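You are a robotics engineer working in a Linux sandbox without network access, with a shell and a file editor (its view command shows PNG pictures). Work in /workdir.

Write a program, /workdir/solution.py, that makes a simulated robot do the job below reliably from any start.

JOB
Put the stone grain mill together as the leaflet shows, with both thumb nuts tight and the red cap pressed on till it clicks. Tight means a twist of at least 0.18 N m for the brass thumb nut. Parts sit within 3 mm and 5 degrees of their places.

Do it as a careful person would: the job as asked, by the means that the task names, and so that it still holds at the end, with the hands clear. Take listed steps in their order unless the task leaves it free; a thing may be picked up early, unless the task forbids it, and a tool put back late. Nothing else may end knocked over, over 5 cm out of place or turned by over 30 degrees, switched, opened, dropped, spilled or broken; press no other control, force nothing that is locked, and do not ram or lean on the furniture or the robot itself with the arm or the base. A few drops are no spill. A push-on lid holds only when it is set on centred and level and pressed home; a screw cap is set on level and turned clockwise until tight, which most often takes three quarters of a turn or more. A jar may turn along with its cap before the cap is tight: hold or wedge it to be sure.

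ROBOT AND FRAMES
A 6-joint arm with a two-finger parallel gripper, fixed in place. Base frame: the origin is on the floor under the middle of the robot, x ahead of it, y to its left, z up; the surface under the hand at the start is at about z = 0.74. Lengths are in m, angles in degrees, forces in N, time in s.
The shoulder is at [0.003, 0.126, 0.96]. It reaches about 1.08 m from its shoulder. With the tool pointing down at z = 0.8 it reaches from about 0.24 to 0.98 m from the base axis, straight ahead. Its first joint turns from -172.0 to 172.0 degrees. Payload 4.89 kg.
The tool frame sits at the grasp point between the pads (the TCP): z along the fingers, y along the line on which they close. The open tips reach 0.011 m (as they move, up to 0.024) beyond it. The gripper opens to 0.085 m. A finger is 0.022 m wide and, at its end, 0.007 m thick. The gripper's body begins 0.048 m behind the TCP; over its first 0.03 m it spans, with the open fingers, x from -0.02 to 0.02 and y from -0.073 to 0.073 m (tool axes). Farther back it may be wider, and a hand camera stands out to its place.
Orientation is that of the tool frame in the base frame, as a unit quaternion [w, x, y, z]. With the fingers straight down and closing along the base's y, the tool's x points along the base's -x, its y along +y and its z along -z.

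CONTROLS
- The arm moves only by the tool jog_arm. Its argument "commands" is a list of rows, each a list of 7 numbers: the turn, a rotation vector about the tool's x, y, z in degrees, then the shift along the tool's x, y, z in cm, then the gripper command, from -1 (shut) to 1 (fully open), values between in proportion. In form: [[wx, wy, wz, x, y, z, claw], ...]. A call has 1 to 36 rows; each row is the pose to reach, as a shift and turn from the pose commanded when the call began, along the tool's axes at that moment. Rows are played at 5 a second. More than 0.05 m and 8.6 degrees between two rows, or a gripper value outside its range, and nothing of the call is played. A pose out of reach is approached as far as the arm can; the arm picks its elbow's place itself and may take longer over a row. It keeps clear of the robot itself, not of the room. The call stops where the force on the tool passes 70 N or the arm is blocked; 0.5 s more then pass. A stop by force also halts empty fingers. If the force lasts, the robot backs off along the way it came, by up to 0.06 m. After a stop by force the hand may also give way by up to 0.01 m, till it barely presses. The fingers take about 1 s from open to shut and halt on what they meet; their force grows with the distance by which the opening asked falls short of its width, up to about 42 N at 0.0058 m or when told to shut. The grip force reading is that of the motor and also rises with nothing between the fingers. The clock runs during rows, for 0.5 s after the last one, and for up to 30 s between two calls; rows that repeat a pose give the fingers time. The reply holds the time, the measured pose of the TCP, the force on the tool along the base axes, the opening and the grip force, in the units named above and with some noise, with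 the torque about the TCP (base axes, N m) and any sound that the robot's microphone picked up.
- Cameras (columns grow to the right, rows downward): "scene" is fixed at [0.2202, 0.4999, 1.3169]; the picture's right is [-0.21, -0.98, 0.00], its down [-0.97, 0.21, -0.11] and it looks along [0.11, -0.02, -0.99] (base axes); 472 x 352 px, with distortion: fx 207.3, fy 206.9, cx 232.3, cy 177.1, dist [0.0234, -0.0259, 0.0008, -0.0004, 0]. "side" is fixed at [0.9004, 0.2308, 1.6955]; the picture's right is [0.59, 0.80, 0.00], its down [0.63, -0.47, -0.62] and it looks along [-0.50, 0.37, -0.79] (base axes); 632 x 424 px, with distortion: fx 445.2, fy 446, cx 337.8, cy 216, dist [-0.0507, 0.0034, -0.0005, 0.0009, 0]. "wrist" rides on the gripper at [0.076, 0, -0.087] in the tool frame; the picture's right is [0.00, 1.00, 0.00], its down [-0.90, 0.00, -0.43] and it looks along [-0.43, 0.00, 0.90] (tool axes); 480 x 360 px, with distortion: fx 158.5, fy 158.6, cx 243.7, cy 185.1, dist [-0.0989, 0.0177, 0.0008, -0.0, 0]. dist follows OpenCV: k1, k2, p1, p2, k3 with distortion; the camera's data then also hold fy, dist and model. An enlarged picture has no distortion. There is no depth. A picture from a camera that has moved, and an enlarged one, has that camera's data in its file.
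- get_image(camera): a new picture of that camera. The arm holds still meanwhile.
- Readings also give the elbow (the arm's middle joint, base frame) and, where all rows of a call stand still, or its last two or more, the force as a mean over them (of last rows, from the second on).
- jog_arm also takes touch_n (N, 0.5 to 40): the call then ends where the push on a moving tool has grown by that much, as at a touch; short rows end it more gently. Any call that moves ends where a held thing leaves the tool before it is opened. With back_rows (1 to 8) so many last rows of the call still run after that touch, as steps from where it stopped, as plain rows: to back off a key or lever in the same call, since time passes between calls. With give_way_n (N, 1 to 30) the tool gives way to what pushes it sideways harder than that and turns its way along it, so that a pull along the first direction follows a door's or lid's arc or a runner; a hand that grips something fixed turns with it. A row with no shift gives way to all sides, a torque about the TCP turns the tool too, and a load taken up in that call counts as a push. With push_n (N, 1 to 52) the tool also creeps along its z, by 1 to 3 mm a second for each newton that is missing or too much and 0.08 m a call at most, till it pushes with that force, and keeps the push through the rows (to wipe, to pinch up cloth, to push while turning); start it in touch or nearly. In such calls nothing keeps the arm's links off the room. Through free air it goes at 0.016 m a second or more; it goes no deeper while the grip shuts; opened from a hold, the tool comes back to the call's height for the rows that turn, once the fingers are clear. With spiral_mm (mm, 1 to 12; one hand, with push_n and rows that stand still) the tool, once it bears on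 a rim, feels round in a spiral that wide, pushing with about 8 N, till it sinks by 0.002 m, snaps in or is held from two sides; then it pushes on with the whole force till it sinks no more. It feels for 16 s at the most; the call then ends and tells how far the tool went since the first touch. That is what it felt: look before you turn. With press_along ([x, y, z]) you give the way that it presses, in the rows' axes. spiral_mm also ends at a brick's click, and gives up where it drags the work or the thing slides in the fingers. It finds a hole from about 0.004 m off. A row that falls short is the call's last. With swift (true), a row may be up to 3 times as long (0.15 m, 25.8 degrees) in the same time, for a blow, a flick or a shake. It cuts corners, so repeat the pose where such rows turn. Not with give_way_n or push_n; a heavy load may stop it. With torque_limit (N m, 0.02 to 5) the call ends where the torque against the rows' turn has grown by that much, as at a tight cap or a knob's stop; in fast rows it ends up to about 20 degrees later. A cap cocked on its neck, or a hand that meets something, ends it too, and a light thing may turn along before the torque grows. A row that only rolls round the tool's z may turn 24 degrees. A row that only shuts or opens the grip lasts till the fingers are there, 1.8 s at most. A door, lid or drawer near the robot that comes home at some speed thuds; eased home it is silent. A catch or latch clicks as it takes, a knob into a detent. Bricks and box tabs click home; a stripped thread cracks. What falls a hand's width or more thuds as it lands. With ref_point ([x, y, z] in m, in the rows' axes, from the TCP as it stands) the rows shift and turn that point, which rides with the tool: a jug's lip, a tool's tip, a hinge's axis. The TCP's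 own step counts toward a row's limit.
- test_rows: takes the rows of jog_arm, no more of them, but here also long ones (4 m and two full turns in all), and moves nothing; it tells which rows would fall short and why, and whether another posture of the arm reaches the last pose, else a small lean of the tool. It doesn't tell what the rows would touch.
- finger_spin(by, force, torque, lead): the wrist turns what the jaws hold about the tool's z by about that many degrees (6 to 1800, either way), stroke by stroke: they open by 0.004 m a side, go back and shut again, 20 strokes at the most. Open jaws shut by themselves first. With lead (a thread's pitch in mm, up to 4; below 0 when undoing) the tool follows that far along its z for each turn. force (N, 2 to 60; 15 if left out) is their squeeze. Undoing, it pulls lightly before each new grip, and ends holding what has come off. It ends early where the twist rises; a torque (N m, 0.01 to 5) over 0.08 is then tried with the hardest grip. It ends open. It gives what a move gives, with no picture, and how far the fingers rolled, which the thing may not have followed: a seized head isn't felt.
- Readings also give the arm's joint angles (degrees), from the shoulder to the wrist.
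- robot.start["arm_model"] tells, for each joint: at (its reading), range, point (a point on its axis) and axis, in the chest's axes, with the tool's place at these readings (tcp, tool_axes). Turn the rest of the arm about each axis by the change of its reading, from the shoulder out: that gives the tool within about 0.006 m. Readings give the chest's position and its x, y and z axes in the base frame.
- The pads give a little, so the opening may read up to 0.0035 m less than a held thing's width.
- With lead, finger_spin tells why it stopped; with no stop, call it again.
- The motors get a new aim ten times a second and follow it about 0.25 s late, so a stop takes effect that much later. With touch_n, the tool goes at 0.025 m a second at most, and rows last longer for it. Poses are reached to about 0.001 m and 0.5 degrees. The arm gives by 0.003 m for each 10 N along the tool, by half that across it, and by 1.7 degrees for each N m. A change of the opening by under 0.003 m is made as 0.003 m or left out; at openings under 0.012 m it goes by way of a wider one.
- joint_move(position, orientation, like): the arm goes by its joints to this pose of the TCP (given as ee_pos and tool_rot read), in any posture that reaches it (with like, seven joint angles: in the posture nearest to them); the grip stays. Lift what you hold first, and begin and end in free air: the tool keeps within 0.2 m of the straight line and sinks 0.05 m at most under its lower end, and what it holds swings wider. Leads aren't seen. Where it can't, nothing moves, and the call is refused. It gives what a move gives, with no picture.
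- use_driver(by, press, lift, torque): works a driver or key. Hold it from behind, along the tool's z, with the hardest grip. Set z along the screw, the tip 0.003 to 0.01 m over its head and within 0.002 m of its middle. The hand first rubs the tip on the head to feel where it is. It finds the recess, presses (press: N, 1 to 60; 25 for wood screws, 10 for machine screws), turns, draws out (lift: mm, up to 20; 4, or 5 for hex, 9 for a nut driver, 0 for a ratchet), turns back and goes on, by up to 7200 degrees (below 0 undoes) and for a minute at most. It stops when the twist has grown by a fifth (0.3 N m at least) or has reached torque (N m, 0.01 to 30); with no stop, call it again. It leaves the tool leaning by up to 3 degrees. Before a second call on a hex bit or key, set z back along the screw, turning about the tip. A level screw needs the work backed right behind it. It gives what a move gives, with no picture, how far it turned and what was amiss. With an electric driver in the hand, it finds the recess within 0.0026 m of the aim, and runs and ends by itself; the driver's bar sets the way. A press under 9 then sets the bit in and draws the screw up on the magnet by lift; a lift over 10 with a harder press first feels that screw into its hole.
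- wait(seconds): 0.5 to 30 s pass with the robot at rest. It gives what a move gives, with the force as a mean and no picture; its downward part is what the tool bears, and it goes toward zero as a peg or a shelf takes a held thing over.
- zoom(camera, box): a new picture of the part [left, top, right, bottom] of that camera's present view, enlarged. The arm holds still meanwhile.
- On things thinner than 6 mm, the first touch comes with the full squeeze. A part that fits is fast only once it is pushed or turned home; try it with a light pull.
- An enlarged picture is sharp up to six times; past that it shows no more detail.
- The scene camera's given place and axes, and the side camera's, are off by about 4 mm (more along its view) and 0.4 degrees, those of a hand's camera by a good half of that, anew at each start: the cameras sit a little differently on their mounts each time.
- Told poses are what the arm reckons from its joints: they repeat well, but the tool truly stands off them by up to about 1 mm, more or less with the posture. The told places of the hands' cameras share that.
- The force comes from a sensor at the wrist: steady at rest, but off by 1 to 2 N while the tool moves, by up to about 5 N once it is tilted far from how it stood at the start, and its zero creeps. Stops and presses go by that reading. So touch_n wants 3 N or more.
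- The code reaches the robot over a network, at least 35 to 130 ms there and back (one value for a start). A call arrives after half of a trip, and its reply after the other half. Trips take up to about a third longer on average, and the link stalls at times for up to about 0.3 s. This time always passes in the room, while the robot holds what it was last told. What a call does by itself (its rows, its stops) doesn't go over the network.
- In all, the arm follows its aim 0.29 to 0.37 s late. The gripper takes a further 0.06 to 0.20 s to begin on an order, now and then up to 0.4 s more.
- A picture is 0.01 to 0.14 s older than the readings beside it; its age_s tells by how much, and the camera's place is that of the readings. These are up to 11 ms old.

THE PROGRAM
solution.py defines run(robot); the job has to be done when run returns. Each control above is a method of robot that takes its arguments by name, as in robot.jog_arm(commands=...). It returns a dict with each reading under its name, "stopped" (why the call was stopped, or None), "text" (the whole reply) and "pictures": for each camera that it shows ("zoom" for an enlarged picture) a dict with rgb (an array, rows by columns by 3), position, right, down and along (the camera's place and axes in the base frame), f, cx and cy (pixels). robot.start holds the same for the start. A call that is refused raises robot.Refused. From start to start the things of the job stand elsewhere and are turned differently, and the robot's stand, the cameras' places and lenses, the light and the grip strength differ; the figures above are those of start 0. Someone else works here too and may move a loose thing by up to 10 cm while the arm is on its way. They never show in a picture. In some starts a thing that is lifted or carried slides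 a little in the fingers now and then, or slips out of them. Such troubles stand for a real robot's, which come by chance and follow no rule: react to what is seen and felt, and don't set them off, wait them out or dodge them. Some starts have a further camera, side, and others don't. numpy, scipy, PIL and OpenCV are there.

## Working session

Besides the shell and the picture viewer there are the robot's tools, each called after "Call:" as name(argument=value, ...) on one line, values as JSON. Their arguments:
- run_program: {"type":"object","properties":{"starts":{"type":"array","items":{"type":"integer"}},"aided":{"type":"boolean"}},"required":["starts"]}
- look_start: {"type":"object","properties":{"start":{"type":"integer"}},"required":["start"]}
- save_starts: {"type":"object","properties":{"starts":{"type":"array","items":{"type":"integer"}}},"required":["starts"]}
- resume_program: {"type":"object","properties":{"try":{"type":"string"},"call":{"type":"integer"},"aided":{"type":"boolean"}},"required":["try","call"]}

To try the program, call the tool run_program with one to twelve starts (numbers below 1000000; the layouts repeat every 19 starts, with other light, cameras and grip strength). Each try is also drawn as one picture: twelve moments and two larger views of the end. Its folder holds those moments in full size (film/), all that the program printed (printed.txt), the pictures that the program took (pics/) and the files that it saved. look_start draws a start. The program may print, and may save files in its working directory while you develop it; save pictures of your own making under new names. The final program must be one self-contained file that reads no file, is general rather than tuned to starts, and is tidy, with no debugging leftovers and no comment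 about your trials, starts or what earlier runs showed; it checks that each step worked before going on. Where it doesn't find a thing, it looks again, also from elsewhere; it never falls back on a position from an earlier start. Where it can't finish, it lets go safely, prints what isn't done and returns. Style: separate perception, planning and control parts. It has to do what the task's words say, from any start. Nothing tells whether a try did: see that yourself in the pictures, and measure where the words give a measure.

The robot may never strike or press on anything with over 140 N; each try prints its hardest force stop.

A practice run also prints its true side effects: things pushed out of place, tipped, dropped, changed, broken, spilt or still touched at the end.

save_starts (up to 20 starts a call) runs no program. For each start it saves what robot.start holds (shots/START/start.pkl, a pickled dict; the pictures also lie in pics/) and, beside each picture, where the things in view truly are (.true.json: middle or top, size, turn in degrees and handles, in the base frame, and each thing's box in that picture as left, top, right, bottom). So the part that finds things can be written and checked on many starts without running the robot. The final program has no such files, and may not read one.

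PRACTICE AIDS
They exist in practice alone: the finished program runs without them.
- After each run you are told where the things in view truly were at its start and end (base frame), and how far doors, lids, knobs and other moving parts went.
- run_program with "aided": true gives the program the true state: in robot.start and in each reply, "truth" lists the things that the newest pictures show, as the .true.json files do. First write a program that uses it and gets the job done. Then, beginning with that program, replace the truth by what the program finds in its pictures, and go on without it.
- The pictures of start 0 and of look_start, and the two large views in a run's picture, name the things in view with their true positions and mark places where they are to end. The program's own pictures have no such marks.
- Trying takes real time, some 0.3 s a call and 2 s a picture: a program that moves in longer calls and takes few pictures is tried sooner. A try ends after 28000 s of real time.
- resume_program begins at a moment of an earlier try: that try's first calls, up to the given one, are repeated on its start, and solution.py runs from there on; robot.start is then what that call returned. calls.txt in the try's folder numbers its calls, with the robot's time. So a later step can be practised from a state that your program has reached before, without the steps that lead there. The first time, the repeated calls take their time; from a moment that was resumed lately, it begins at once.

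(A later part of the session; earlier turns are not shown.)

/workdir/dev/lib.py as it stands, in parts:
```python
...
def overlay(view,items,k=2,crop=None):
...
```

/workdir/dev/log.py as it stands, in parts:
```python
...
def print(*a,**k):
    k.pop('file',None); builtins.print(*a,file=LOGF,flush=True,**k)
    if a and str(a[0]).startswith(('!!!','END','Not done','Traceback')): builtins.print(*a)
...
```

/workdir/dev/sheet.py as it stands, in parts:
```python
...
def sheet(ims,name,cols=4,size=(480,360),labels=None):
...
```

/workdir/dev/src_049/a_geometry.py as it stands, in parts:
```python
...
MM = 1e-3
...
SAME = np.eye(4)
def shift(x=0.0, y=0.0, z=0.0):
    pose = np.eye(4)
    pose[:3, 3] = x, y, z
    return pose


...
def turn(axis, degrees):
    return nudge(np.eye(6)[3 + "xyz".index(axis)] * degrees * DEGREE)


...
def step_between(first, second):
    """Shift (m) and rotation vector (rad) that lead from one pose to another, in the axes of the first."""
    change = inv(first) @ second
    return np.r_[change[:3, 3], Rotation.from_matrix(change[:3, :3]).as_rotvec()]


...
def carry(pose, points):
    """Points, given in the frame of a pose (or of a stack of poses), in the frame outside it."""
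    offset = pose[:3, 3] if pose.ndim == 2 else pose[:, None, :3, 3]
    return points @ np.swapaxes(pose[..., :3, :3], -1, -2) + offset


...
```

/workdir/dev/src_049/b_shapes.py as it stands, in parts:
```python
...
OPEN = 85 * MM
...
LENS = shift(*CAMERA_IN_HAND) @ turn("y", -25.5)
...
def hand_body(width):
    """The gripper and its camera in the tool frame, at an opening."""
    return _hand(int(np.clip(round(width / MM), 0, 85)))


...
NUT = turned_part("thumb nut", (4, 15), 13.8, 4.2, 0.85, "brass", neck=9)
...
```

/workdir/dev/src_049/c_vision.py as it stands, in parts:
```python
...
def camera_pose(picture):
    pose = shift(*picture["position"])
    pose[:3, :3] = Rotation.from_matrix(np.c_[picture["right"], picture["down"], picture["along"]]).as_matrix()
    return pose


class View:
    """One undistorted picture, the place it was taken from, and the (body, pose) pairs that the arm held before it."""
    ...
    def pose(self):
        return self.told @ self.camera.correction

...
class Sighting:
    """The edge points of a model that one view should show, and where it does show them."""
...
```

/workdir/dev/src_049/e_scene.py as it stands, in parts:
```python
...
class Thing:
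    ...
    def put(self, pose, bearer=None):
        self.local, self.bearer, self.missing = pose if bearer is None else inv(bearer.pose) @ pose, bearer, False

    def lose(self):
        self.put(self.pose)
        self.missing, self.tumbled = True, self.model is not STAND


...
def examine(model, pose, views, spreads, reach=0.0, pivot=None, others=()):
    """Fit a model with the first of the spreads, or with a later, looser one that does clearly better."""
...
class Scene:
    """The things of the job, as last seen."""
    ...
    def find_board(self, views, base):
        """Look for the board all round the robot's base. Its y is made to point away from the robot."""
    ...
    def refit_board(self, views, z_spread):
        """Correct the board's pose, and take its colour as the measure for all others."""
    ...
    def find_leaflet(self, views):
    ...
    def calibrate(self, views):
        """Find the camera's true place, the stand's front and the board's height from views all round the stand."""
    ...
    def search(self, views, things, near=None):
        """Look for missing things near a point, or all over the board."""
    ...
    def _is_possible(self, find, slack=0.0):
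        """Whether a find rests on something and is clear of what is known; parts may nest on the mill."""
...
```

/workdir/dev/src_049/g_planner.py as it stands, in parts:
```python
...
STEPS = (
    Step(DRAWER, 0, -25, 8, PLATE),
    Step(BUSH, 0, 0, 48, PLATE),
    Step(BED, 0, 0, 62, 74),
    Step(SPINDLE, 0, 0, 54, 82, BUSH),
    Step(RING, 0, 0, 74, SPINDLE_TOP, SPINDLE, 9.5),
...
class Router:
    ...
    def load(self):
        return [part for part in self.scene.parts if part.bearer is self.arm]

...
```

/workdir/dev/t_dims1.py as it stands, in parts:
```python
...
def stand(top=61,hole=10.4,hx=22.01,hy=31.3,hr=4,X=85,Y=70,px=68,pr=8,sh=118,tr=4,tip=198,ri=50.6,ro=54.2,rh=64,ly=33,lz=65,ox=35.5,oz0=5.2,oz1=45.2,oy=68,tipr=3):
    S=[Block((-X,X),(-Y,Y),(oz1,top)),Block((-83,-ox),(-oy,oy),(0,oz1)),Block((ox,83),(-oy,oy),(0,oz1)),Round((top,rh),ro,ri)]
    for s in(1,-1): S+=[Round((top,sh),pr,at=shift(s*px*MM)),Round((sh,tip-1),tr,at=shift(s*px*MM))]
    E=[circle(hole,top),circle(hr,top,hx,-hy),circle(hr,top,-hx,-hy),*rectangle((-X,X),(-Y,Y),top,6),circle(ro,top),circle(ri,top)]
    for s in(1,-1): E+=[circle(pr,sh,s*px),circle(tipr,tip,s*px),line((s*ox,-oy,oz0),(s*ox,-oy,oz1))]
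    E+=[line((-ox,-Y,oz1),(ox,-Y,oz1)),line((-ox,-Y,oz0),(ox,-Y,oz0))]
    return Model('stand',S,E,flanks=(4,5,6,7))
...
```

View /workdir/m1.png

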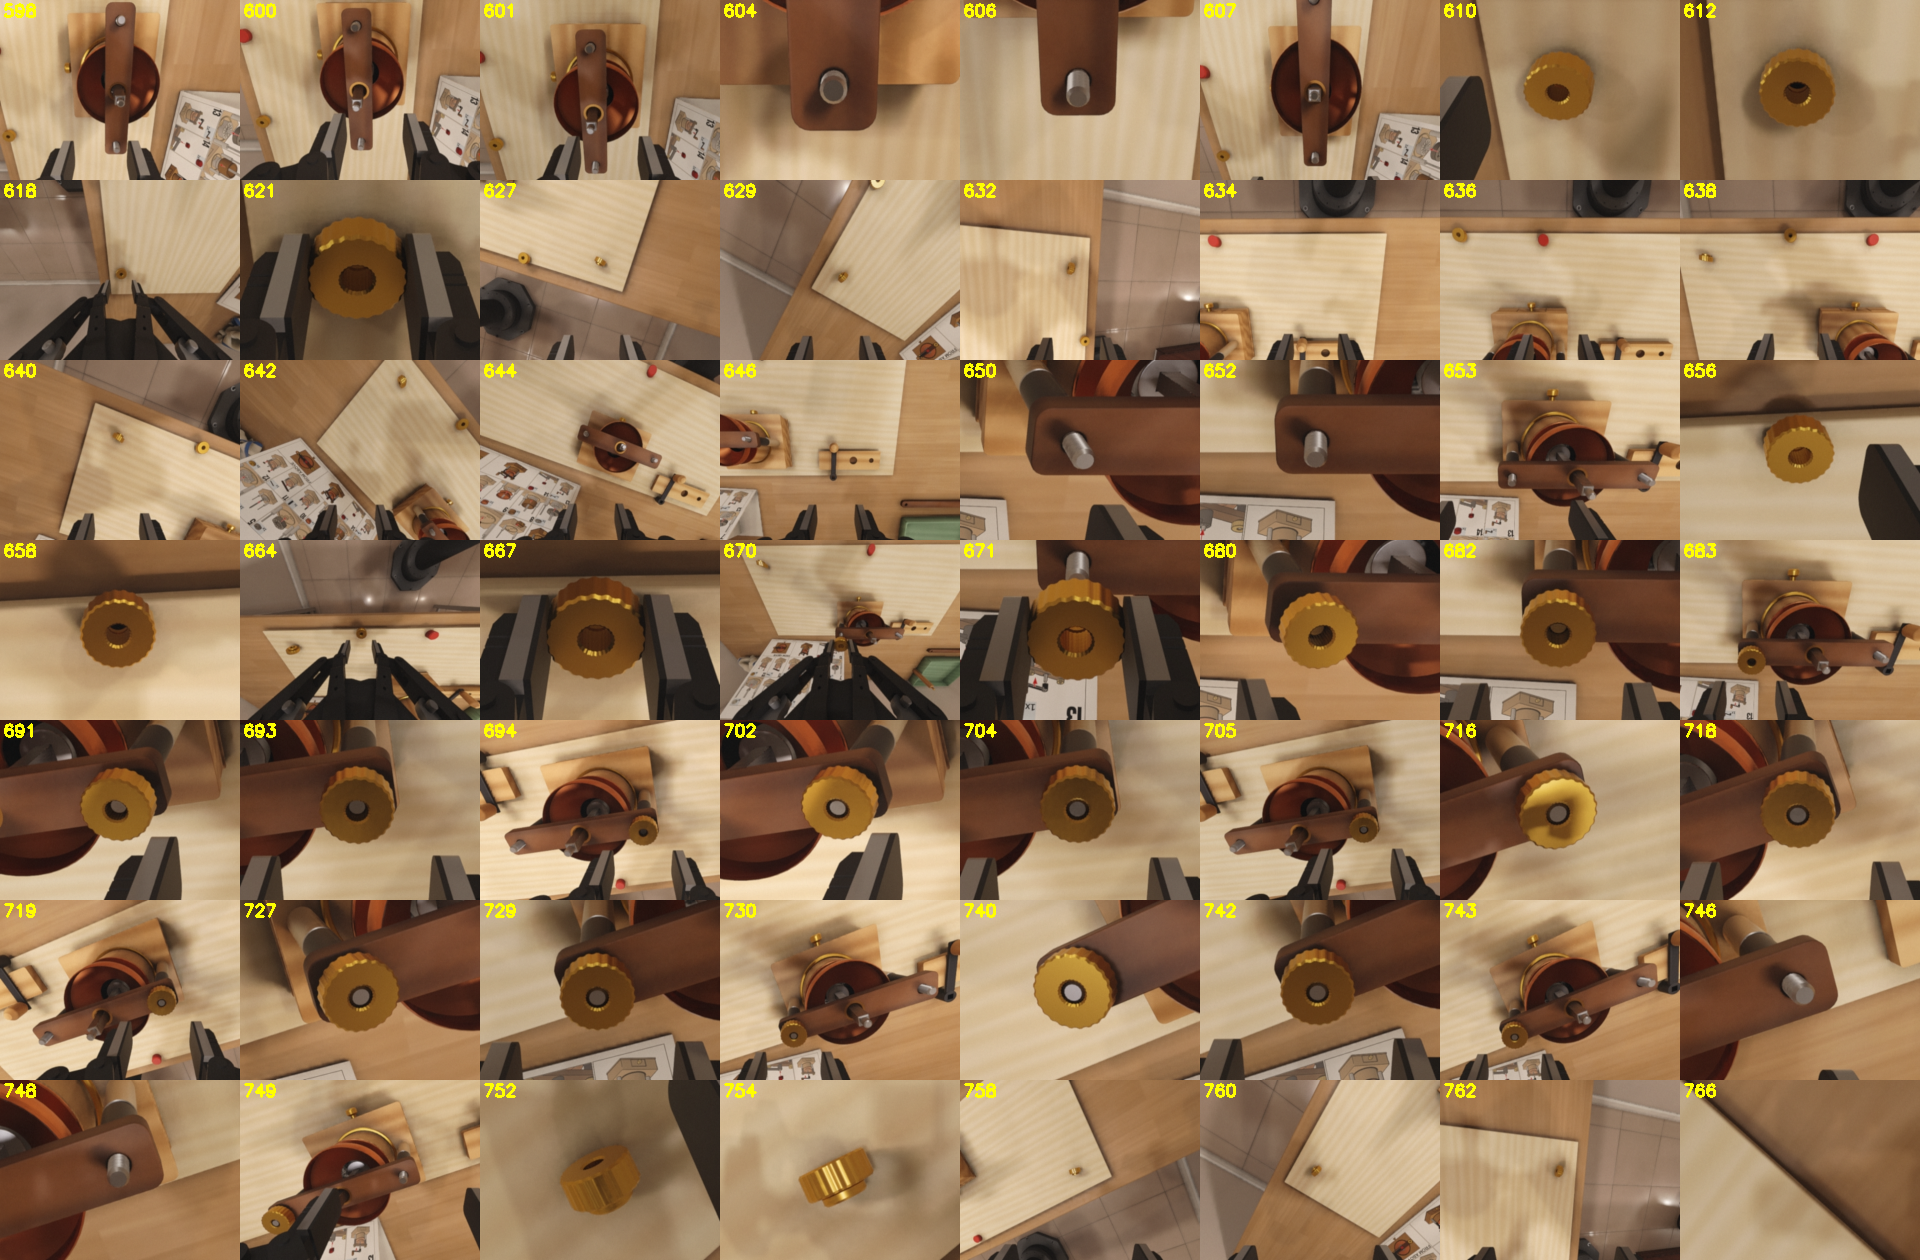

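View /workdir/m2.png

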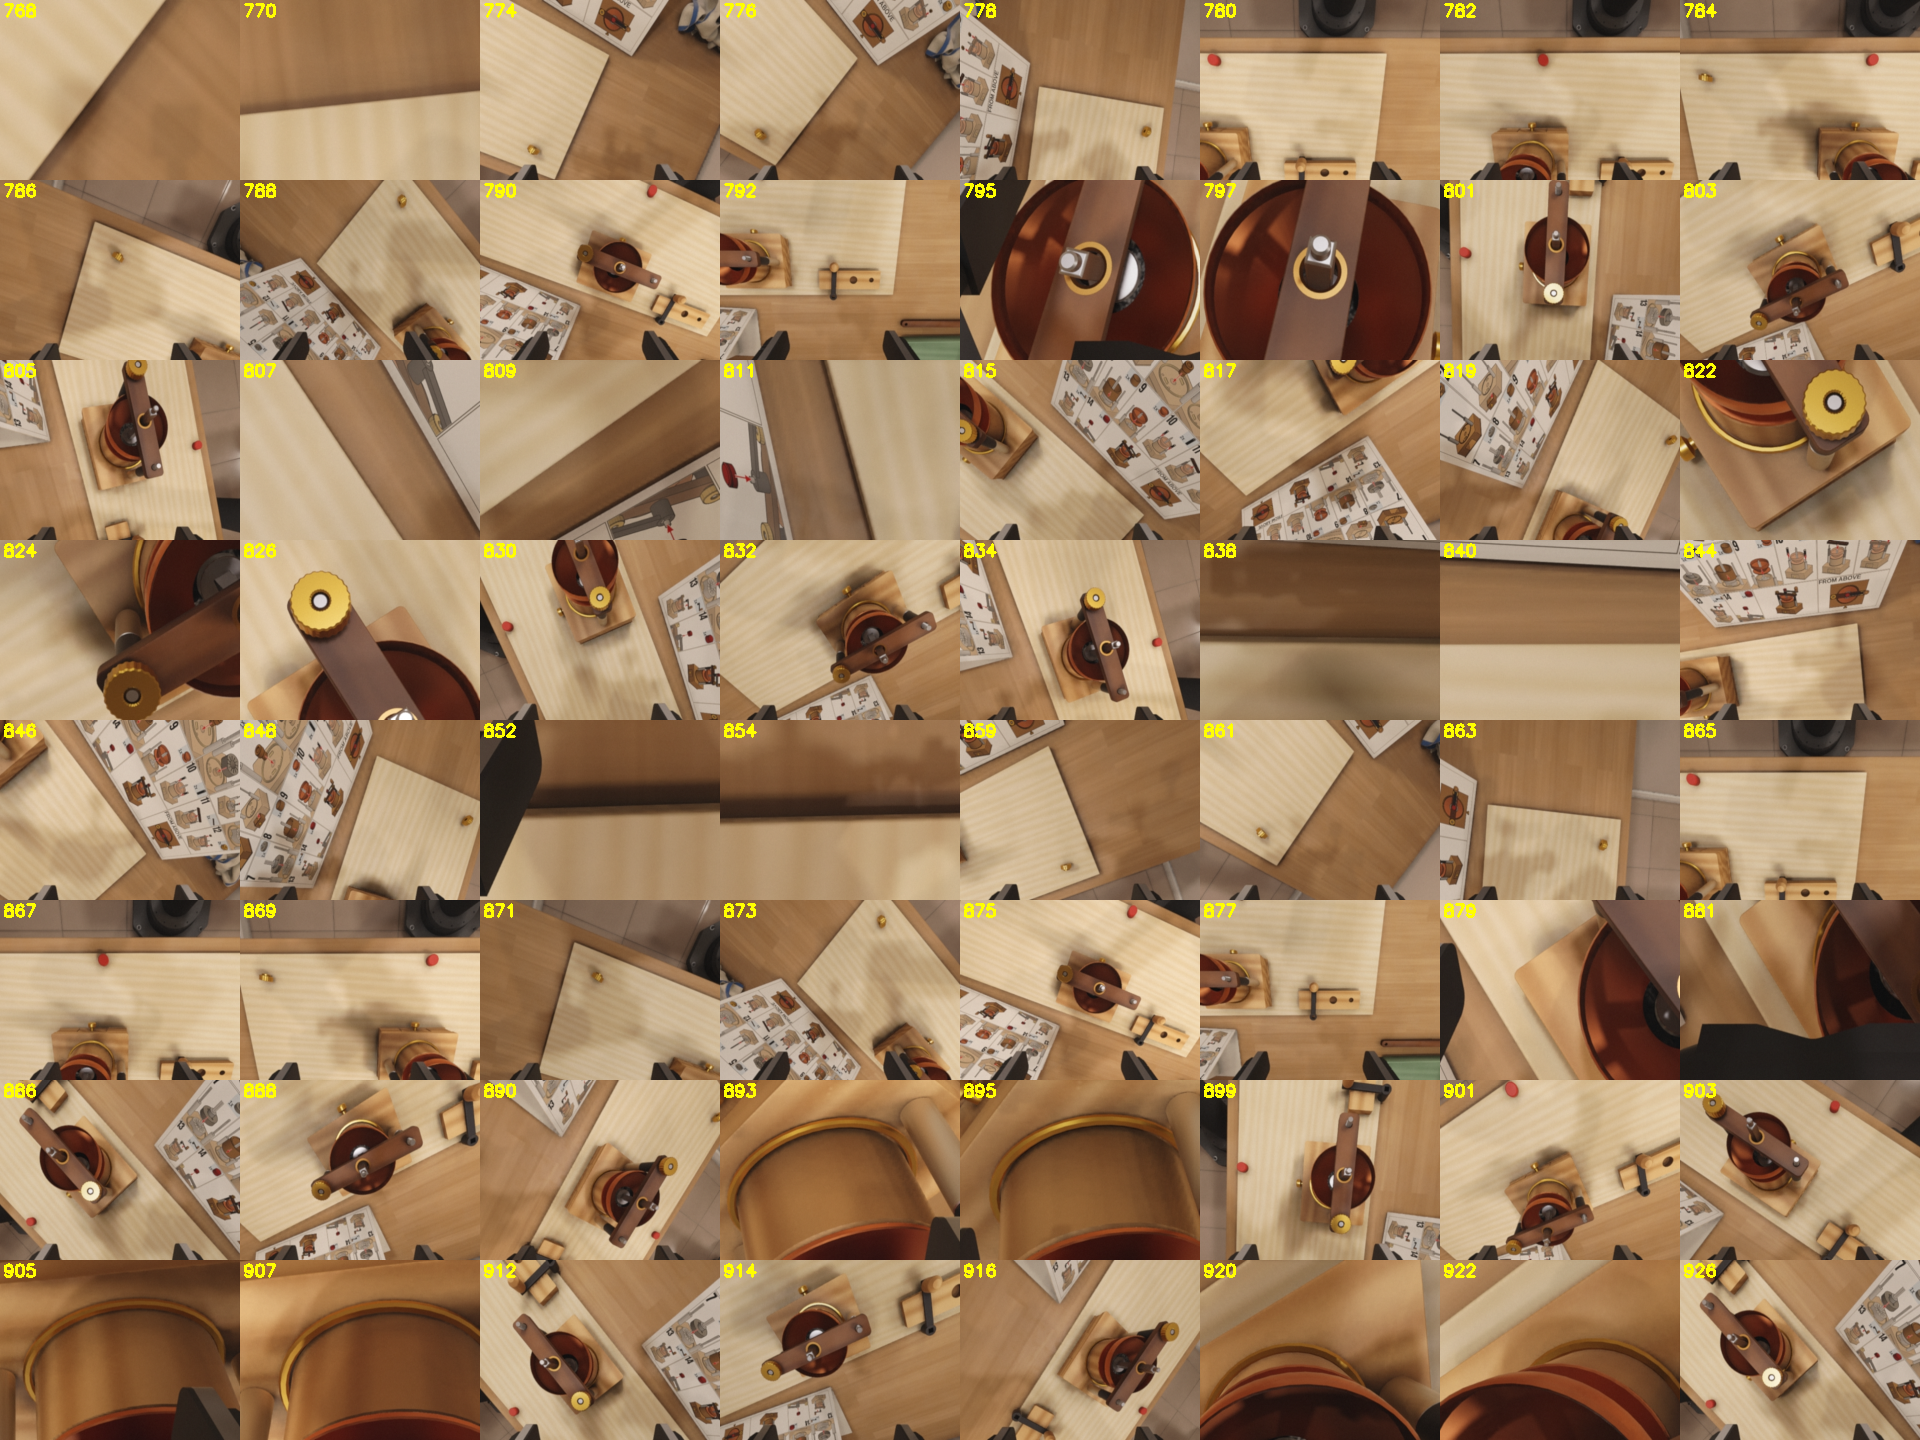

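```bash
cd /workdir; cat src/c_vision.py; cat runs/050_start1022/pics/752_zoom.json
```

```text
# ======================================================================================
# Perception: fitting a shape's edges to pictures
# ======================================================================================

class Camera:
    """What all views share: the camera's true place relative to its told place, and the colour of the board."""

    SPREAD = np.array([3 * MM] * 3 + [0.3 * DEGREE] * 3)

    def __init__(self):
        self.correction = SAME
        self.board_colour = np.array([165.0, 140.0, 105.0])


def tint(colours):
    """Brightness, redness and yellowness, as logarithms."""
    return (np.log(colours + 8) @ np.array([[1 / 3, 1, 0], [1 / 3, -1, 1], [1 / 3, 0, -1]])).astype(np.float32)


def camera_pose(picture):
    pose = shift(*picture["position"])
    pose[:3, :3] = Rotation.from_matrix(np.c_[picture["right"], picture["down"], picture["along"]]).as_matrix()
    return pose


class View:
    """One undistorted picture, the place it was taken from, and the (body, pose) pairs that the arm held before it."""

    def __init__(self, picture, camera, blockers=()):
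        self.told, self.camera, self.blockers = camera_pose(picture), camera, list(blockers)
        self.lens = np.array([[picture["f"], 0, picture["cx"]],
                              [0, picture.get("fy", picture["f"]), picture["cy"]], [0, 0, 1]])
        self.rgb = picture["rgb"].astype(np.float32)

    @property
    def pose(self):
        return self.told @ self.camera.correction

    @property
    def eye(self):
        return self.pose[:3, 3]

    @cached_property
    def slopes(self):
        """The picture's structure tensor (xx, xy, yy), as contrast per pixel."""
        smooth = cv2.GaussianBlur(self.rgb, (0, 0), 0.9)
        level = cv2.GaussianBlur(self.rgb.mean(axis=2), (0, 0), 2.5)[..., None] + 25
        dx, dy = (cv2.Sobel(smooth, cv2.CV_32F, *order, scale=1 / 8) / level for order in ((1, 0), (0, 1)))
        return np.dstack([(dx * dx).sum(axis=2), (dx * dy).sum(axis=2), (dy * dy).sum(axis=2)])

    @cached_property
    def _tints(self):
        return tint(cv2.GaussianBlur(self.rgb, (0, 0), 1.2))

    def tints(self, pixels=None):
        """The tints of the picture, or of some pixels in it, relative to the board's."""
        return (self._tints if pixels is None else self.sample(pixels, self._tints)) - tint(self.camera.board_colour)

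    def pixels(self, points, pose=None):
        local = carry(inv(self.pose if pose is None else pose), points) @ self.lens.T
        return local[..., :2] / np.maximum(local[..., 2:], 1e-3)

    def scale(self, point):
        """Pixels to the metre at a point."""
        return self.lens[0, 0] / max(carry(inv(self.pose), point)[2], 0.02)

    def sample(self, pixels, image=None):
        flat = pixels.reshape(len(pixels), -1, 2).astype(np.float32)
        values = cv2.remap(self.rgb if image is None else image, flat, None, cv2.INTER_LINEAR,
                           borderMode=cv2.BORDER_REPLICATE)
        return values.reshape(*pixels.shape[:-1], -1)

    def shows(self, points, blockers=()):
        """Which points are in the picture and not hidden."""
        pixels = self.pixels(points)
        shown = ((pixels >= 3) & (pixels < np.array(self.rgb.shape[1::-1]) - 4)).all(axis=-1)
        for body, pose in [*blockers, *self.blockers]:
            if shown.any():
                back = inv(pose)
                shown[shown] = ~body.hides(carry(back, points[shown]), carry(back, self.eye))
        return shown


def edge_likeness(tensor, normal):
    """From 0 to 1: how plainly a structure tensor shows an edge with the given normal."""
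    x, y = normal[..., 0], normal[..., 1]
    across = tensor[..., 0] * x * x + 2 * tensor[..., 1] * x * y + tensor[..., 2] * y * y
    contrast = np.sqrt(np.maximum(across - 3 * (tensor[..., 0] + tensor[..., 2] - across), 0))
    return contrast / (contrast + 0.05)


class Sighting:
    """The edge points of a model that one view should show, and where it does show them."""

    def __init__(self, view, model, pose, others=()):
        points, tangents = model.edges_from(carry(inv(pose), view.eye))
        shown = view.shows(carry(pose, points), [(model.body, pose), *others])
        self.view, self.points, self.tangents = view, points[shown], tangents[shown]
        self.found = self.normals = self.weights = None
        self.scale = view.scale(carry(pose, self.points.mean(axis=0) if shown.any() else model.body.middle))

    def __len__(self):
        return len(self.points)

    def expected(self, pose):
        pixels = self.view.pixels(carry(pose, self.points))
        along = unit(self.view.pixels(carry(pose, self.points + 0.1 * MM * self.tangents)) - pixels)
        return pixels, np.c_[-along[:, 1], along[:, 0]]

    def slide(self, pose, reach):
        """Match the outline as a whole, moved about the picture by up to `reach` metres."""
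        pixels, normals = self.expected(pose)
        span = reach * self.scale
        moves = grid(*[spaced(-span, span, max(1.0, span / 24))] * 2)
        some = slice(None, None, len(self) // 250 + 1)
        tensors = self.view.sample(pixels[some, None] + moves, self.view.slopes)
        scores = edge_likeness(tensors, normals[some, None]).mean(axis=0)
        best = moves[np.argmax(scores * (1 - 0.15 * np.sum(moves ** 2, axis=1) / span ** 2))]
        self.found, self.normals, self.weights = pixels + best, normals, np.ones(len(self))

    def seek(self, pose, span):
        """Match each point with the plainest edge within about `span` pixels across it."""
        pixels, normals = self.expected(pose)
        across = np.arange(-np.ceil(span) - 4, np.ceil(span) + 4.1, 0.5)
        width = np.clip(0.5 * MM * self.scale, 1, 3)
        along = np.linspace(-width, width, 5)[:, None, None] * np.c_[normals[:, 1], -normals[:, 0]]
        lines = pixels[:, None] + across[:, None] * normals[:, None]
        profiles = np.mean([self.view.sample(lines + offset[:, None]) for offset in along], axis=0)
        contrast = norm(gaussian_filter1d(profiles, 1.6, axis=1, order=1), axis=2) * 2
        contrast /= profiles.mean(axis=(1, 2))[:, None] + 25
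        peaks = (contrast >= np.roll(contrast, 1, 1)) & (contrast > np.roll(contrast, -1, 1))
        peaks &= np.abs(across) < span + 1.5
        best = np.argmax(peaks * np.sqrt(contrast) * np.exp(-0.5 * (across / span) ** 2), axis=1)
        rows = np.arange(len(self))
        left, middle, right = (contrast[rows, np.clip(best + k, 0, len(across) - 1)] for k in (-1, 0, 1))
        offsets = across[best] + 0.25 * (right - left) / np.maximum(2 * middle - left - right, 1e-9)
        self.weights = peaks[rows, best] * middle ** 2 / (middle ** 2 + 0.04 ** 2)
        self.found, self.normals = pixels + np.where(self.weights > 0, offsets, 0)[:, None] * normals, normals

    def misses(self, pose, seen_from=None):
        return np.sum((self.view.pixels(carry(pose, self.points), seen_from) - self.found) * self.normals, axis=1)

    def apart(self, first, second):
        """How far apart, in metres, the outlines of two poses lie in the picture."""
        pixels, normals = self.expected(first)
        return np.sqrt(np.mean(np.sum((self.expected(second)[0] - pixels) * normals, axis=1) ** 2)) / self.scale

    def common_errors(self):
        """How the misses change with errors that the whole outline shares: two small shifts and a swelling."""
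        offsets = self.found - self.found.mean(axis=0)
        swelling = np.sum(offsets * self.normals, axis=1) / norm(offsets, axis=1).mean()
        return np.vstack([0.08 * self.normals.T, 0.15 * swelling]) * MM * self.scale

    def support(self, pose):
        """For each point, from 0 to 1: how well the picture bears it out."""
        pixels, normals = self.expected(pose)
        across = np.array([-1, -0.5, 0, 0.5, 1])[:, None] * max(0.7, 0.3 * MM * self.scale)
        tensors = self.view.sample(pixels[:, None] + across * normals[:, None], self.view.slopes)
        return edge_likeness(tensors, normals[:, None]).max(axis=1)


def leeway(x, y, z, roll, pitch, yaw):
    """How far a pose may be off: three shifts in mm and three turns in degrees."""
    return np.array([x * MM, y * MM, z * MM, roll * DEGREE, pitch * DEGREE, yaw * DEGREE]) + 1e-7


def adjust(sightings, pose, belief, spread, pivot, tolerance, camera):
    """Weighted least squares for a pose, and for the camera's correction if a camera is given."""
    probes = [nudge(step) for step in np.eye(6) * 1e-5]
    spread = np.r_[spread, camera.SPREAD] if camera else spread
    for _ in range(3):
        frame = pose @ pivot
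        strayed = step_between(belief @ pivot, frame)
        if camera:
            strayed = np.r_[strayed, step_between(SAME, camera.correction)]
        matrix, vector = np.diag(spread ** -2.0), -strayed / spread ** 2
        for sighting in sightings:
            misses = sighting.misses(pose)
            moved = [sighting.misses(frame @ probe @ inv(pivot)) for probe in probes]
            if camera:
                moved += [sighting.misses(pose, sighting.view.pose @ probe) for probe in probes]
            slopes, common = (np.array(moved) - misses) / 1e-5, sighting.common_errors()
            weights = sighting.weights / (1 + (misses / tolerance) ** 2) ** 2 * min(1, 60 / len(sighting)) / 0.5 ** 2
            shared = np.linalg.solve((common * weights) @ common.T + np.eye(3), common * weights)
            gains = slopes * weights - (slopes * weights) @ common.T @ shared
            matrix += gains @ slopes.T
            vector -= gains @ misses
        step = np.linalg.solve(matrix, vector)
        pose = frame @ nudge(step[:6]) @ inv(pivot)
        if camera:
            camera.correction = camera.correction @ nudge(step[6:])
    return pose


def fit(model, pose, views, spread, reach=0.0, pivot=SAME, others=(), camera=None):
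    """The pose near the given one that best explains the views, and its support from 0 to 1.

    The pose strays from the given one by about `spread`, in the frame `pivot` of the model.
    The outline is first sought within `reach` metres. `others` are (body, pose) pairs that may hide it.
    The support is NaN where the views show too little of the model.
    """
    belief = pose

    def sight():
        return [seen for seen in (Sighting(view, model, pose, others) for view in views) if len(seen) >= 12]

    if reach:
        sightings = sight()
        for sighting in sightings:
            sighting.slide(pose, reach)
        pose = adjust(sightings, pose, belief, spread, pivot, 50.0, camera)
    sightings = sight()
    if not sightings:
        return pose, np.nan
    for span in (4.0, 3.0, 2.0, 1.5, 1.5):
        for sighting in sightings:
            sighting.seek(pose, span)
        pose = adjust(sightings, pose, belief, spread, pivot, span, camera)
    return pose, float(np.concatenate([sighting.support(pose) for sighting in sightings]).mean())


{"position": [0.7299, 0.4923, 0.9509], "right": [0.7901, -0.613, -0.0044], "down": [-0.6053, -0.779, -0.1637], "along": [0.0969, 0.1319, -0.9865], "f": 952.6, "cx": 60.4, "cy": -228.5, "age_s": 0.092}
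```

```bash
cd /workdir; cat src/d_search.py; sed -n 1,100p src/b_shapes.py
```

```text
# ======================================================================================
# Perception: searching pictures for shapes that rest on level ground
# ======================================================================================

# Middle and spread of brightness, redness and yellowness, as in View.tints.
PAINTS = {
    "beech": ((-0.2, 0.12, 0.15), (0.25, 0.055, 0.08)),
    "black": ((-0.88, -0.06, -0.17), (0.25, 0.06, 0.08)),
    "board": ((0.0, 0.0, 0.0), (0.25, 0.05, 0.06)),
    "brass": ((-0.4, 0.12, 0.49), (0.35, 0.09, 0.13)),
    "bronze": ((-0.5, 0.2, 0.31), (0.35, 0.07, 0.11)),
    "copper": ((-0.85, 0.46, 0.1), (0.3, 0.16, 0.1)),
    "mirror": ((-0.3, 0.05, 0.0), (0.4, 0.1, 0.13)),
    "paper": ((0.05, -0.09, -0.17), (0.25, 0.05, 0.04)),
    "red": ((-0.55, 0.69, -0.08), (0.25, 0.16, 0.07)),
    "steel": ((0.0, -0.1, -0.19), (0.35, 0.06, 0.07)),
    "stone": ((-0.03, -0.09, -0.17), (0.25, 0.04, 0.045)),
    "walnut": ((-0.75, 0.19, 0.02), (0.2, 0.07, 0.08)),
    "white": ((0.28, -0.11, -0.17), (0.14, 0.04, 0.04)),
}


def paint_likeness(tints, paint):
    middle, spread = np.array(PAINTS[paint], np.float32)
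    return 1 / (1 + (np.sum(((tints - middle) / spread) ** 2, axis=-1) / 6) ** 2)


def shown_paint(paint, pose):
    """Polished steel mirrors the wood round it while it stands upright, and else the grey ceiling."""
    return "steel" if paint == "mirror" and pose[2, 2] < 0.95 else paint


def paint_support(model, pose, views, others=()):
    """From 0 to 1: how well the views show the model's paints where the pose puts them."""
    likeness = [np.zeros(1)]
    for paint, points in model.dabs:
        points = carry(pose, points)
        for view in views:
            shown = points[view.shows(points, [(model.body, pose), *others])]
            if len(shown):
                likeness.append(paint_likeness(view.tints(view.pixels(shown)), shown_paint(paint, pose)))
    return np.concatenate(likeness).mean()


@lru_cache(maxsize=None)
def outline_from_above(model, rest):
    """Points and directions of the edges that show from above when a model lies in one of its rests."""
    pose = model.rests[rest]
    points, tangents = model.edges_from(carry(inv(pose), 10 * UP))
    eyes = carry(inv(pose), np.array([[1, 0, 3], [0, 1, 3], [-1, 0, 3], [0, -1, 3]]))
    tangents = tangents @ pose[:3, :3].T
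    shown = (np.sum([model.body.hides(points, eye) for eye in eyes], axis=0) <= 1) & (np.abs(tangents[:, 2]) < 0.9)
    some = np.flatnonzero(shown)[::shown.sum() // 100 + 1]
    return carry(pose, points[some]), np.arctan2(tangents[some, 1], tangents[some, 0])


@lru_cache(maxsize=None)
def paints_from_above(model, rest):
    """(paint, point) pairs on the faces that show from above when a model lies in one of its rests."""
    pose, dabs = model.rests[rest], []
    up = pose[2, :3]
    for solid in model.body.solids:
        if solid.paint in PAINTS:
            points = solid.skin(max(1.5 * MM, model.body.radius / 30))
            points = points[~model.body.hides(points, 10 * up) & (solid.distance(points + MM * up) > 0.5 * MM)]
            for aside in np.vstack([pose[:2, :3], -pose[:2, :3]]) * 1.2 * MM:
                points = points[solid.crosses(points + aside + 0.01 * up, points + aside - 0.01 * up, 0)]
            some = np.random.default_rng(0).permutation(carry(pose, points))[:20]
            dabs += [(shown_paint(solid.paint, pose), point) for point in some]
    return dabs


def heights_in(view, solids):
    """For each pixel of a view, the height of the topmost of some (body, pose) pairs that it shows; else 0."""
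    heights = np.zeros(view.rgb.shape[:2], np.float32)
    for body, pose in solids:
        points = carry(pose, body.skin(3 * MM))
        pixels = np.round(view.pixels(points)).astype(int)
        inside = ((pixels >= 0) & (pixels < heights.shape[::-1])).all(axis=1)
        np.maximum.at(heights, tuple(pixels[inside].T[::-1]), points[inside, 2])
    return cv2.morphologyEx(heights, cv2.MORPH_CLOSE, np.ones((7, 7)))


class Evidence:
    """Maps, over one view, of edges that run in given level directions, of paints, and of known things' heights."""

    DIRECTIONS = 8

    def __init__(self, view, blur, known):
        self.view, self.maps, self.blur = view, {}, blur
        rows, columns = view.rgb.shape[:2]
        self.pixels = grid(np.arange(columns), np.arange(rows)).reshape(rows, columns, 2).astype(np.float32)
        coarse = self.pixels[3::6, 3::6]
        rays = np.dstack([coarse, np.ones(coarse.shape[:2])]).reshape(-1, 3) @ inv(view.lens).T
        clear = view.shows(carry(view.pose, 0.25 * rays)).reshape(coarse.shape[:2]).astype(np.float32)
        self.maps["seen"] = cv2.resize(cv2.erode(clear, np.ones((3, 3))), (columns, rows))
        self.tints, self.heights = view.tints(), heights_in(view, known)

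    def __getitem__(self, key):
        if key not in self.maps:
            likeness = paint_likeness(self.tints, key) if key in PAINTS else self._edges(key)
            self.maps[key] = likeness.astype(np.float32) * self.maps["seen"]
        return self.maps[key]

    def _edges(self, direction):
        angle = direction * np.pi / self.DIRECTIONS
        vanishing = self.view.lens @ self.view.pose[:3, :3].T @ [np.cos(angle), np.sin(angle), 0]
        along = unit(vanishing[:2] - self.pixels * vanishing[2])
        likeness = edge_likeness(self.view.slopes, along[..., ::-1] * [-1, 1])
        return cv2.dilate(likeness.astype(np.float32), np.ones((self.blur, self.blur)))


class Mosaic:
    """The evidence of several views, laid over each other on level grids above a patch of ground.

    What lies under or behind one of the known (body, pose) pairs counts as unseen.
    """

    def __init__(self, views, low, high, ground, cell=2 * MM, known=()):
        self.low, self.ground, self.cell, self.layers = np.array(low), ground, cell, {}
        self.size = np.ceil((np.array(high) - low) / cell).astype(int)
        blurs = [cell * view.lens[0, 0] / (view.eye[2] - ground) for view in views]
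        self.evidence = [Evidence(view, 2 * max(1, round(blur / 2)) + 1, known) for view, blur in zip(views, blurs)]

    def _total(self, key, level):
        corner = shift(*self.low, self.ground + 2 * self.cell * level)
        total = np.zeros(self.size[::-1], np.float32)
        for evidence in self.evidence:
            onto = evidence.view.lens @ (inv(evidence.view.pose) @ corner)[:3, [0, 1, 3]] * [self.cell, self.cell, 1]
            uncovered = evidence[key] * (evidence.heights < corner[2, 3] + 2 * MM)
            total += cv2.warpPerspective(uncovered, onto, tuple(self.size), flags=cv2.WARP_INVERSE_MAP | 1)
        return total

    def _layer(self, key, height):
        level = round(height / (2 * self.cell))
        if ("seen", level) not in self.layers:
            self.layers["seen", level] = self._total("seen", level) + 0.3
        if (key, level) not in self.layers:
            self.layers[key, level] = (self._total(key, level) + 0.05) / self.layers["seen", level]
        return self.layers[key, level]

    def _mean(self, keys, points):
        """For each cell, the mean evidence at the points as they lie around it."""
        total = np.zeros(self.size[::-1], np.float32)
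        for key, point in zip(keys, points):
            x, y = np.clip(np.round(point[:2] / self.cell).astype(int), 1 - self.size, self.size - 1)
            total[max(-y, 0):self.size[1] - max(y, 0), max(-x, 0):self.size[0] - max(x, 0)] += \
                self._layer(key, point[2])[max(y, 0):self.size[1] + min(y, 0), max(x, 0):self.size[0] + min(x, 0)]
        return total / len(points) if len(points) else total + 1

    def likely_poses(self, model, rest, count, yaws=None, lift=0.0):
        """The poses in which a model in one of its rests, `lift` above the ground, agrees best with the evidence."""
        points, angles = outline_from_above(model, rest)
        dabs = paints_from_above(model, rest)
        middle = points.mean(axis=0) * [1, 1, 0]
        period = model.period if np.allclose(np.abs(model.rests[rest][2, 2]), 1) else 360
        gap = min(1.8 * self.cell / norm((points - middle)[:, :2], axis=1).max() / DEGREE, 10)
        peaks = []
        for yaw in spaced(*(yaws or (0, period)), gap):
            pose = turn("z", yaw) @ shift(*lift * UP - middle)
            directions = np.round((angles / np.pi + yaw / 180) * Evidence.DIRECTIONS).astype(int) % Evidence.DIRECTIONS
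            scores = self._mean(directions, carry(pose, points))
            scores *= self._mean([paint for paint, _ in dabs], [carry(pose, point) for _, point in dabs]) + 0.1
            for _ in range(count):
                _, score, _, cell = cv2.minMaxLoc(scores)
                cv2.circle(scores, cell, 5, 0, -1)
                peaks.append((score, shift(*self.low + self.cell * np.array(cell), self.ground) @ pose))
        poses = []
        for _, pose in sorted(peaks, key=lambda peak: -peak[0]):
            placed = carry(pose, points)
            twins = [other @ turn("z", angle) for other in poses for angle in range(0, 360, period or 360)]
            if all(norm(placed - carry(twin, points), axis=1).mean() > 6 * self.cell for twin in twins):
                poses.append(pose)
                if len(poses) == count:
                    break
        return [pose @ model.rests[rest] for pose in poses]


# ======================================================================================
# Shapes, in mm: the hand, the workplace, and the mill's parts as they stand when fitted
# ======================================================================================

OPEN = 85 * MM
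PAD_HALF_WIDTH = 11 * MM
CAMERA_IN_HAND = np.array([76, 0, -87]) * MM
LENS = shift(*CAMERA_IN_HAND) @ turn("y", -25.5)


def tip_reach(width):
    """How far the fingertips reach beyond the TCP at an opening; they swing on links."""
    return np.sqrt((57.5 * MM) ** 2 - (width / 2 - 5.7 * MM) ** 2) - 33 * MM


@lru_cache(maxsize=60)
def _hand(width):
    gap, tip = width / 2, tip_reach(width * MM) / MM
    solids = []
    for side in (1, -1):
        joint, knuckle = (0, side * (gap + 25.5), tip - 51), (0, side * (55 + width / 7.5), -66)
        solids += [Block((-11, 11), (side * gap, side * (gap + 7.5)), (tip - 37.5, tip)),
                   Block((-8, 8), (side * gap, side * (gap + 14)), (tip - 37.5, tip - 7)),
                   strut((0, side * (gap + 8), tip - 33), joint, 17, 13),
                   strut((0, side * (gap + 7.5), tip - 40), (0, side * 13, -80), 39, 12),
                   strut(joint, knuckle, 27, 14), strut(knuckle, (0, side * 30, -84), 27, 16)]
    return Body(solids + [Block((-20, 20), (-40, 40), (-100, -55)), Round((-100, -78), (38, 26)),
                          Round((-200, -100), 40), Block((-46, -20), (-15, 15), (-125, -80)),
                          strut((37, 0, -122), (72, 0, -104), 14, 12), Block((-13, 13), (-13, 13), (-26, -1), LENS)])


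def hand_body(width):
    """The gripper and its camera in the tool frame, at an opening."""
    return _hand(int(np.clip(round(width / MM), 0, 85)))


def circle(radius, z, x=0.0, y=0.0, arc=(0, 360), at=SAME):
    """Points and tangents along a round edge."""
    count = int(np.clip((arc[1] - arc[0]) * DEGREE * radius / 1.5, 20, 90))
    angles = np.linspace(*arc, count, endpoint=False) * DEGREE
    cos, sin, zero = np.cos(angles), np.sin(angles), np.zeros(count)
    points = carry(at, np.c_[x + radius * cos, y + radius * sin, z + zero] * MM)
    return points, np.c_[-sin, cos, zero] @ at[:3, :3].T


def line(first, last, at=SAME):
    """Points and tangents along a straight edge."""
    first, last = carry(at, np.array([first, last]) * MM)
    count = int(np.clip(norm(last - first) / (1.5 * MM), 6, 30))
    shares = (np.arange(count)[:, None] + 1) / (count + 1)
    return first + shares * (last - first), np.tile(unit(last - first), (count, 1))


def rectangle(x, y, z, corner=0.0, at=SAME):
    """The four straight edges of a rectangle, short of its rounded corners."""
    return ([line((x[0] + corner, side, z), (x[1] - corner, side, z), at) for side in y] +
            [line((side, y[0] + corner, z), (side, y[1] - corner, z), at) for side in x])


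def square(half, z):
    return rectangle((-half, half), (-half, half), z)


def lying(height, roll=90):
    """The rest of a part that is rolled over, its origin that high above the ground."""
    return shift(z=height * MM) @ turn("x", roll)


class Model:
    """A shape: its solids, the edges that show in pictures, and the round solids whose flanks show.

    It looks the same after a turn by `period` degrees about its z (0: after any turn) and, if it is `reversible`,
    upside down. `rests` are the poses in which it may stand or lie; the edges of its `underside` show only from below.
    """

    def __init__(self, name, solids, edges, flanks=(), period=360, rests=(SAME,), underside=(), reversible=False):
        self.name, self.body, self.edges, self.underside = name, Body(solids), edges, underside
        self.flanks, self.period, self.rests = [solids[index] for index in flanks], period, rests
        self.height, self.reversible = self.body.high[2], reversible
        self.flip = about(self.body.middle, turn("x", 180))

    @cached_property
    def dabs(self):
        """(paint, points) pairs that cover the painted solids."""
        return [(solid.paint, solid.skin(self.body.radius / 9)) for solid in self.body.solids if solid.paint]

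    def edges_from(self, eye):
        """All edge points and tangents as they lie for an eye at the given place."""
        edges = [*self.edges, *(self.underside if eye[2] < 0 else ())]
        for solid in self.flanks:
            x, y, z = carry(solid.back, eye)
            cosine = (solid.outer[0] + solid.flare * (z - solid.z[0])) / (np.hypot(x, y) + 1e-9)
            for side in (-1, 1) if abs(cosine) < 0.7 else ():
                angle = np.arctan2(y, x) + side * np.arccos(cosine)
                ends = np.c_[solid.outer * np.cos(angle), solid.outer * np.sin(angle), solid.z]
                edges.append(line(*ends / MM, solid.at))
        return np.vstack([edge[0] for edge in edges]), np.vstack([edge[1] for edge in edges])

    def turned(self, pose, step=10):
        """All poses in which the shape lies just as in the given one."""
```

```bash
cd /workdir; cat dev/lib.py | head -60; cat > dev/offline.py <<'E'
exec(open('/workdir/dev/lib.py').read())
import json
def loadpics(run,cam):
    V={}
    for f in glob.glob(f'/workdir/runs/{run}/pics/*_zoom.png'):
        n=int(f.split('/')[-1].split('_')[0]); p=json.load(open(f[:-3]+'json')); p['rgb']=cv2.imread(f)[...,::-1]
        T=camera_pose(p)@inv(LENS)
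        V[n]=(p,T)
    class L(dict):
        def view(s,n,w=OPEN):
            p,T=s[n]; v=View(p,cam,[(hand_body(w),T)]); v.n=n; return v
    return L(V)
def calibrated(run):
    sc=Scene(); P=loadpics(run,sc.camera); ns=sorted(P)
    sc.board.missing=True
    sc.find_board([P.view(n) for n in ns[:3]],np.array([0,0.126,0]))
    views=[P.view(n) for n in ns[3:10]]
    sc.refit_board(views,5); sc.search(views,[sc.stand]); sc.calibrate([P.view(n) for n in ns[10:15]]); sc.refit_board(views,0)
    sc.find_leaflet(views); sc.search(views,[sc.holder]); sc.search(views,sc.missing)
    return sc,P
E
cat > /tmp/a.py <<'E'
exec(open('/workdir/dev/offline.py').read())
for run in ('050_start1022','050_start1019'):
    sc,P=calibrated(run); print(sorted(P)[:30]); print(sc.camera.board_colour,step_between(SAME,sc.camera.correction)*1e3,sc.stand.middle,[t.model.name for t in sc.missing])
    pickle.dump((sc.camera.correction,sc.camera.board_colour,[t.local for t in (*sc.fixtures,sc.stand,sc.holder,*sc.parts)]),open(f'/tmp/{run}.pkl','wb'))
E
time python3 /tmp/a.py
```

```text
import pickle,sys,glob,time
sys.path.insert(0,'/workdir/dev');from sheet import *
for f in sorted(glob.glob('/workdir/src/*.py')): exec(compile(open(f).read(),f,'exec'))
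np.set_printoptions(precision=2,suppress=True,linewidth=200)
def overlay(view,items,k=2,crop=None):
    im=cv2.resize(view.rgb.astype('u1'),None,fx=k,fy=k,interpolation=cv2.INTER_CUBIC);A=[]
    for model,pose in items:
        s=Sighting(view,model,pose)
        if not len(s): continue
        px=s.expected(pose)[0];A.append(px)
        for p in px: cv2.circle(im,(int((p[0]+.5)*k*16-8),int((p[1]+.5)*k*16-8)),12,(0,255,255),-1,cv2.LINE_AA,4)
    if crop and A:
        A=np.vstack(A);lo=np.maximum((A.min(0)-crop)*k,0).astype(int);hi=((A.max(0)+crop)*k).astype(int);im=im[lo[1]:hi[1],lo[0]:hi[0]]
    return im
def fmt(P):
    return f"{P[:3,3]*1e3} yaw {heading(P):.2f} tilt {angle_between(P[:3,2],UP):.2f}"
[4, 6, 9, 13, 16, 18, 21, 23, 26, 28, 31, 33, 36, 38, 41, 45, 47, 55, 59, 64, 65, 75, 78, 79, 81, 83, 87, 90, 95, 96]
[188.78 157.39 117.71] [ 0.93  0.61 -1.39 -4.75  2.44  3.04] [0.38 0.62 0.85] []
[4, 6, 9, 12, 14, 17, 19, 22, 24, 27, 33, 35, 38, 41, 43, 46, 48, 51, 53, 56, 62, 64, 67, 70, 72, 74, 77, 79, 81, 84]
[147.82 116.67  86.88] [-1.23  1.17  0.37 -1.39 -1.81  1.12] [0.27 0.79 0.85] []
real	1m12.420s
user	1m10.954s
sys	0m2.593s
```

```bash
cd /workdir; cat >> dev/offline.py <<'E'
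def cached(run):
    sc=Scene(); P=loadpics(run,sc.camera); c,b,L=pickle.load(open(f'/tmp/{run}.pkl','rb')); sc.camera.correction,sc.camera.board_colour=c,b
    for t,l in zip((*sc.fixtures,sc.stand,sc.holder,*sc.parts),L): t.put(l)
    return sc,P
def build(sc,upto):
    used=[]
    for st in STEPS[:upto]:
        t=next(t for t in sc.parts if t.model is st.model and t not in used); used.append(t); t.put(sc.stand.pose@st.place,sc.stand)
def ff(f): return f"e{f.edges:.2f} p{f.paint:.2f} s{f.shown:.2f} mid {carry(f.pose,f.model.body.middle)*1e3} axis {f.pose[:3,2]}"
E
cat > /tmp/b.py <<'E'
exec(open('/workdir/dev/offline.py').read())
sc,P=cached('050_start1022'); build(sc,12)
nut=[t for t in sc.parts if t.model is NUT][1]
mid=np.array([.726,.431,.766])
ims=[]
for ns in ([752,754],[758,760,762],[627,629,632],[634,636,638,640,642,644,646]):
    V=[P.view(n) for n in ns]; F=[]
    for yaw in range(0,360,15):
        p=turn('z',yaw)@NUT.rests[1]; p=shift(*(mid-carry(p,NUT.body.middle)))@p
        F.append(examine(NUT,p,V,Scene.RESTING,4*MM))
    F.sort(key=lambda f:-f.score)
    print(ns); [print('  ',ff(f)) for f in F[:4]]
    ims+=[overlay(v,[(NUT,F[0].pose)],k=3,crop=20) for v in V if len(Sighting(v,NUT,F[0].pose))][:3]
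    nut.lose(); nut.local=F[0].pose
    if len(ns)>2:
        sc.doubts.clear()
        _f=Scene._finds
        def f2(s,t,poses,views):
            r=_f(s,t,poses,views); R=sorted(r,key=lambda f:-f.score)
            for f in R[:6]: print('     cand',ff(f),f.sure,s._is_possible(f))
            return r
        Scene._finds=f2
        nut.local=shift(.723,.413,.80)
        sc.search(V,[nut],np.array([.723,.413,.752]) if len(ns)==3 else None); print('   search',nut.missing,nut.middle*1e3,nut.pose[:3,2]); Scene._finds=_f
sheet(ims,'/workdir/m1.png',cols=4,size=(400,400))
E
time python3 /tmp/b.py
```

```text
[752, 754]
   e0.49 p0.71 s0.92 mid [725.23 430.8  766.25] axis [0.21 0.98 0.  ]
   e0.31 p0.60 s0.87 mid [725.42 430.92 766.24] axis [ 0.06  1.   -0.  ]
   e0.29 p0.50 s0.98 mid [726.32 434.85 772.2 ] axis [-0.23 -0.97 -0.02]
   e0.24 p0.60 s1.00 mid [725.41 432.48 765.59] axis [ 0.03 -1.   -0.  ]
[758, 760, 762]
   e0.42 p0.63 s1.04 mid [725.99 431.25 765.54] axis [0.21 0.98 0.  ]
   e0.42 p0.63 s1.04 mid [725.98 431.26 765.52] axis [0.22 0.98 0.  ]
   e0.41 p0.63 s1.04 mid [725.96 431.19 765.36] axis [0.24 0.97 0.01]
   e0.41 p0.63 s1.04 mid [725.98 431.25 765.45] axis [0.23 0.97 0.01]
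     cand e0.64 p0.21 s0.93 mid [788.53 618.97 796.61] axis [-0.93  0.01 -0.37] False False
     cand e0.52 p0.60 s0.79 mid [726.04 428.9  758.23] axis [0.07 0.59 0.81] True True
     cand e0.48 p0.63 s1.04 mid [726.05 431.14 761.68] axis [ 0.23  0.97 -0.  ] False True
     cand e0.48 p0.63 s1.04 mid [726.05 431.14 761.68] axis [ 0.23  0.97 -0.  ] False True
     cand e0.51 p0.53 s0.79 mid [727.5  429.23 747.64] axis [ 0. -0.  1.] True True
     cand e0.51 p0.53 s0.79 mid [727.5  429.23 747.64] axis [ 0. -0.  1.] True True
   search False [726.04 428.9  758.23] [0.07 0.59 0.81]
[627, 629, 632]
   e0.42 p0.67 s1.02 mid [726.08 431.28 765.61] axis [0.19 0.98 0.  ]
   e0.42 p0.67 s1.02 mid [726.05 431.29 765.62] axis [0.2  0.98 0.  ]
   e0.41 p0.67 s1.02 mid [726.01 431.29 765.66] axis [0.21 0.98 0.  ]
   e0.40 p0.67 s1.02 mid [725.91 431.59 765.48] axis [0.28 0.96 0.  ]
     cand e0.75 p0.74 s0.79 mid [533.35 386.77 758.11] axis [0. 0. 1.] True True
     cand e0.75 p0.74 s0.79 mid [533.35 386.77 758.11] axis [0. 0. 1.] True True
     cand e0.75 p0.73 s0.79 mid [532.21 386.77 755.46] axis [0.01 0.   1.  ] True True
     cand e0.75 p0.73 s0.79 mid [532.21 386.77 755.46] axis [0.01 0.   1.  ] True True
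     cand e0.74 p0.73 s0.79 mid [534.42 386.78 760.49] axis [-0. -0.  1.] True True
     cand e0.74 p0.73 s0.79 mid [534.42 386.78 760.49] axis [-0. -0.  1.] True True
   search False [533.35 386.77 758.11] [0. 0. 1.]
[634, 636, 638, 640, 642, 644, 646]
   e0.46 p0.71 s1.07 mid [726.29 431.15 765.85] axis [0.19 0.98 0.  ]
   e0.46 p0.71 s1.05 mid [726.29 431.04 765.74] axis [0.2  0.98 0.  ]
   e0.43 p0.71 s1.04 mid [726.24 431.16 765.95] axis [ 0.2   0.98 -0.  ]
   e0.42 p0.70 s1.04 mid [726.2  431.16 765.98] axis [ 0.21  0.98 -0.  ]
     cand e0.74 p0.78 s0.79 mid [534.19 387.07 759.81] axis [-0. -0.  1.] True True
     cand e0.74 p0.78 s0.79 mid [534.19 387.07 759.81] axis [-0. -0.  1.] True True
     cand e0.74 p0.79 s0.79 mid [533.61 386.25 756.86] axis [-0. -0.  1.] True True
     cand e0.74 p0.79 s0.79 mid [533.61 386.25 756.86] axis [-0. -0.  1.] True True
     cand e0.68 p0.77 s0.79 mid [534.66 387.68 762.08] axis [ 0. -0.  1.] True True
     cand e0.68 p0.77 s0.79 mid [534.66 387.68 762.08] axis [ 0. -0.  1.] True True
   search False [534.19 387.07 759.81] [-0. -0.  1.]
real	1m8.496s
user	1m8.713s
sys	0m0.694s
```

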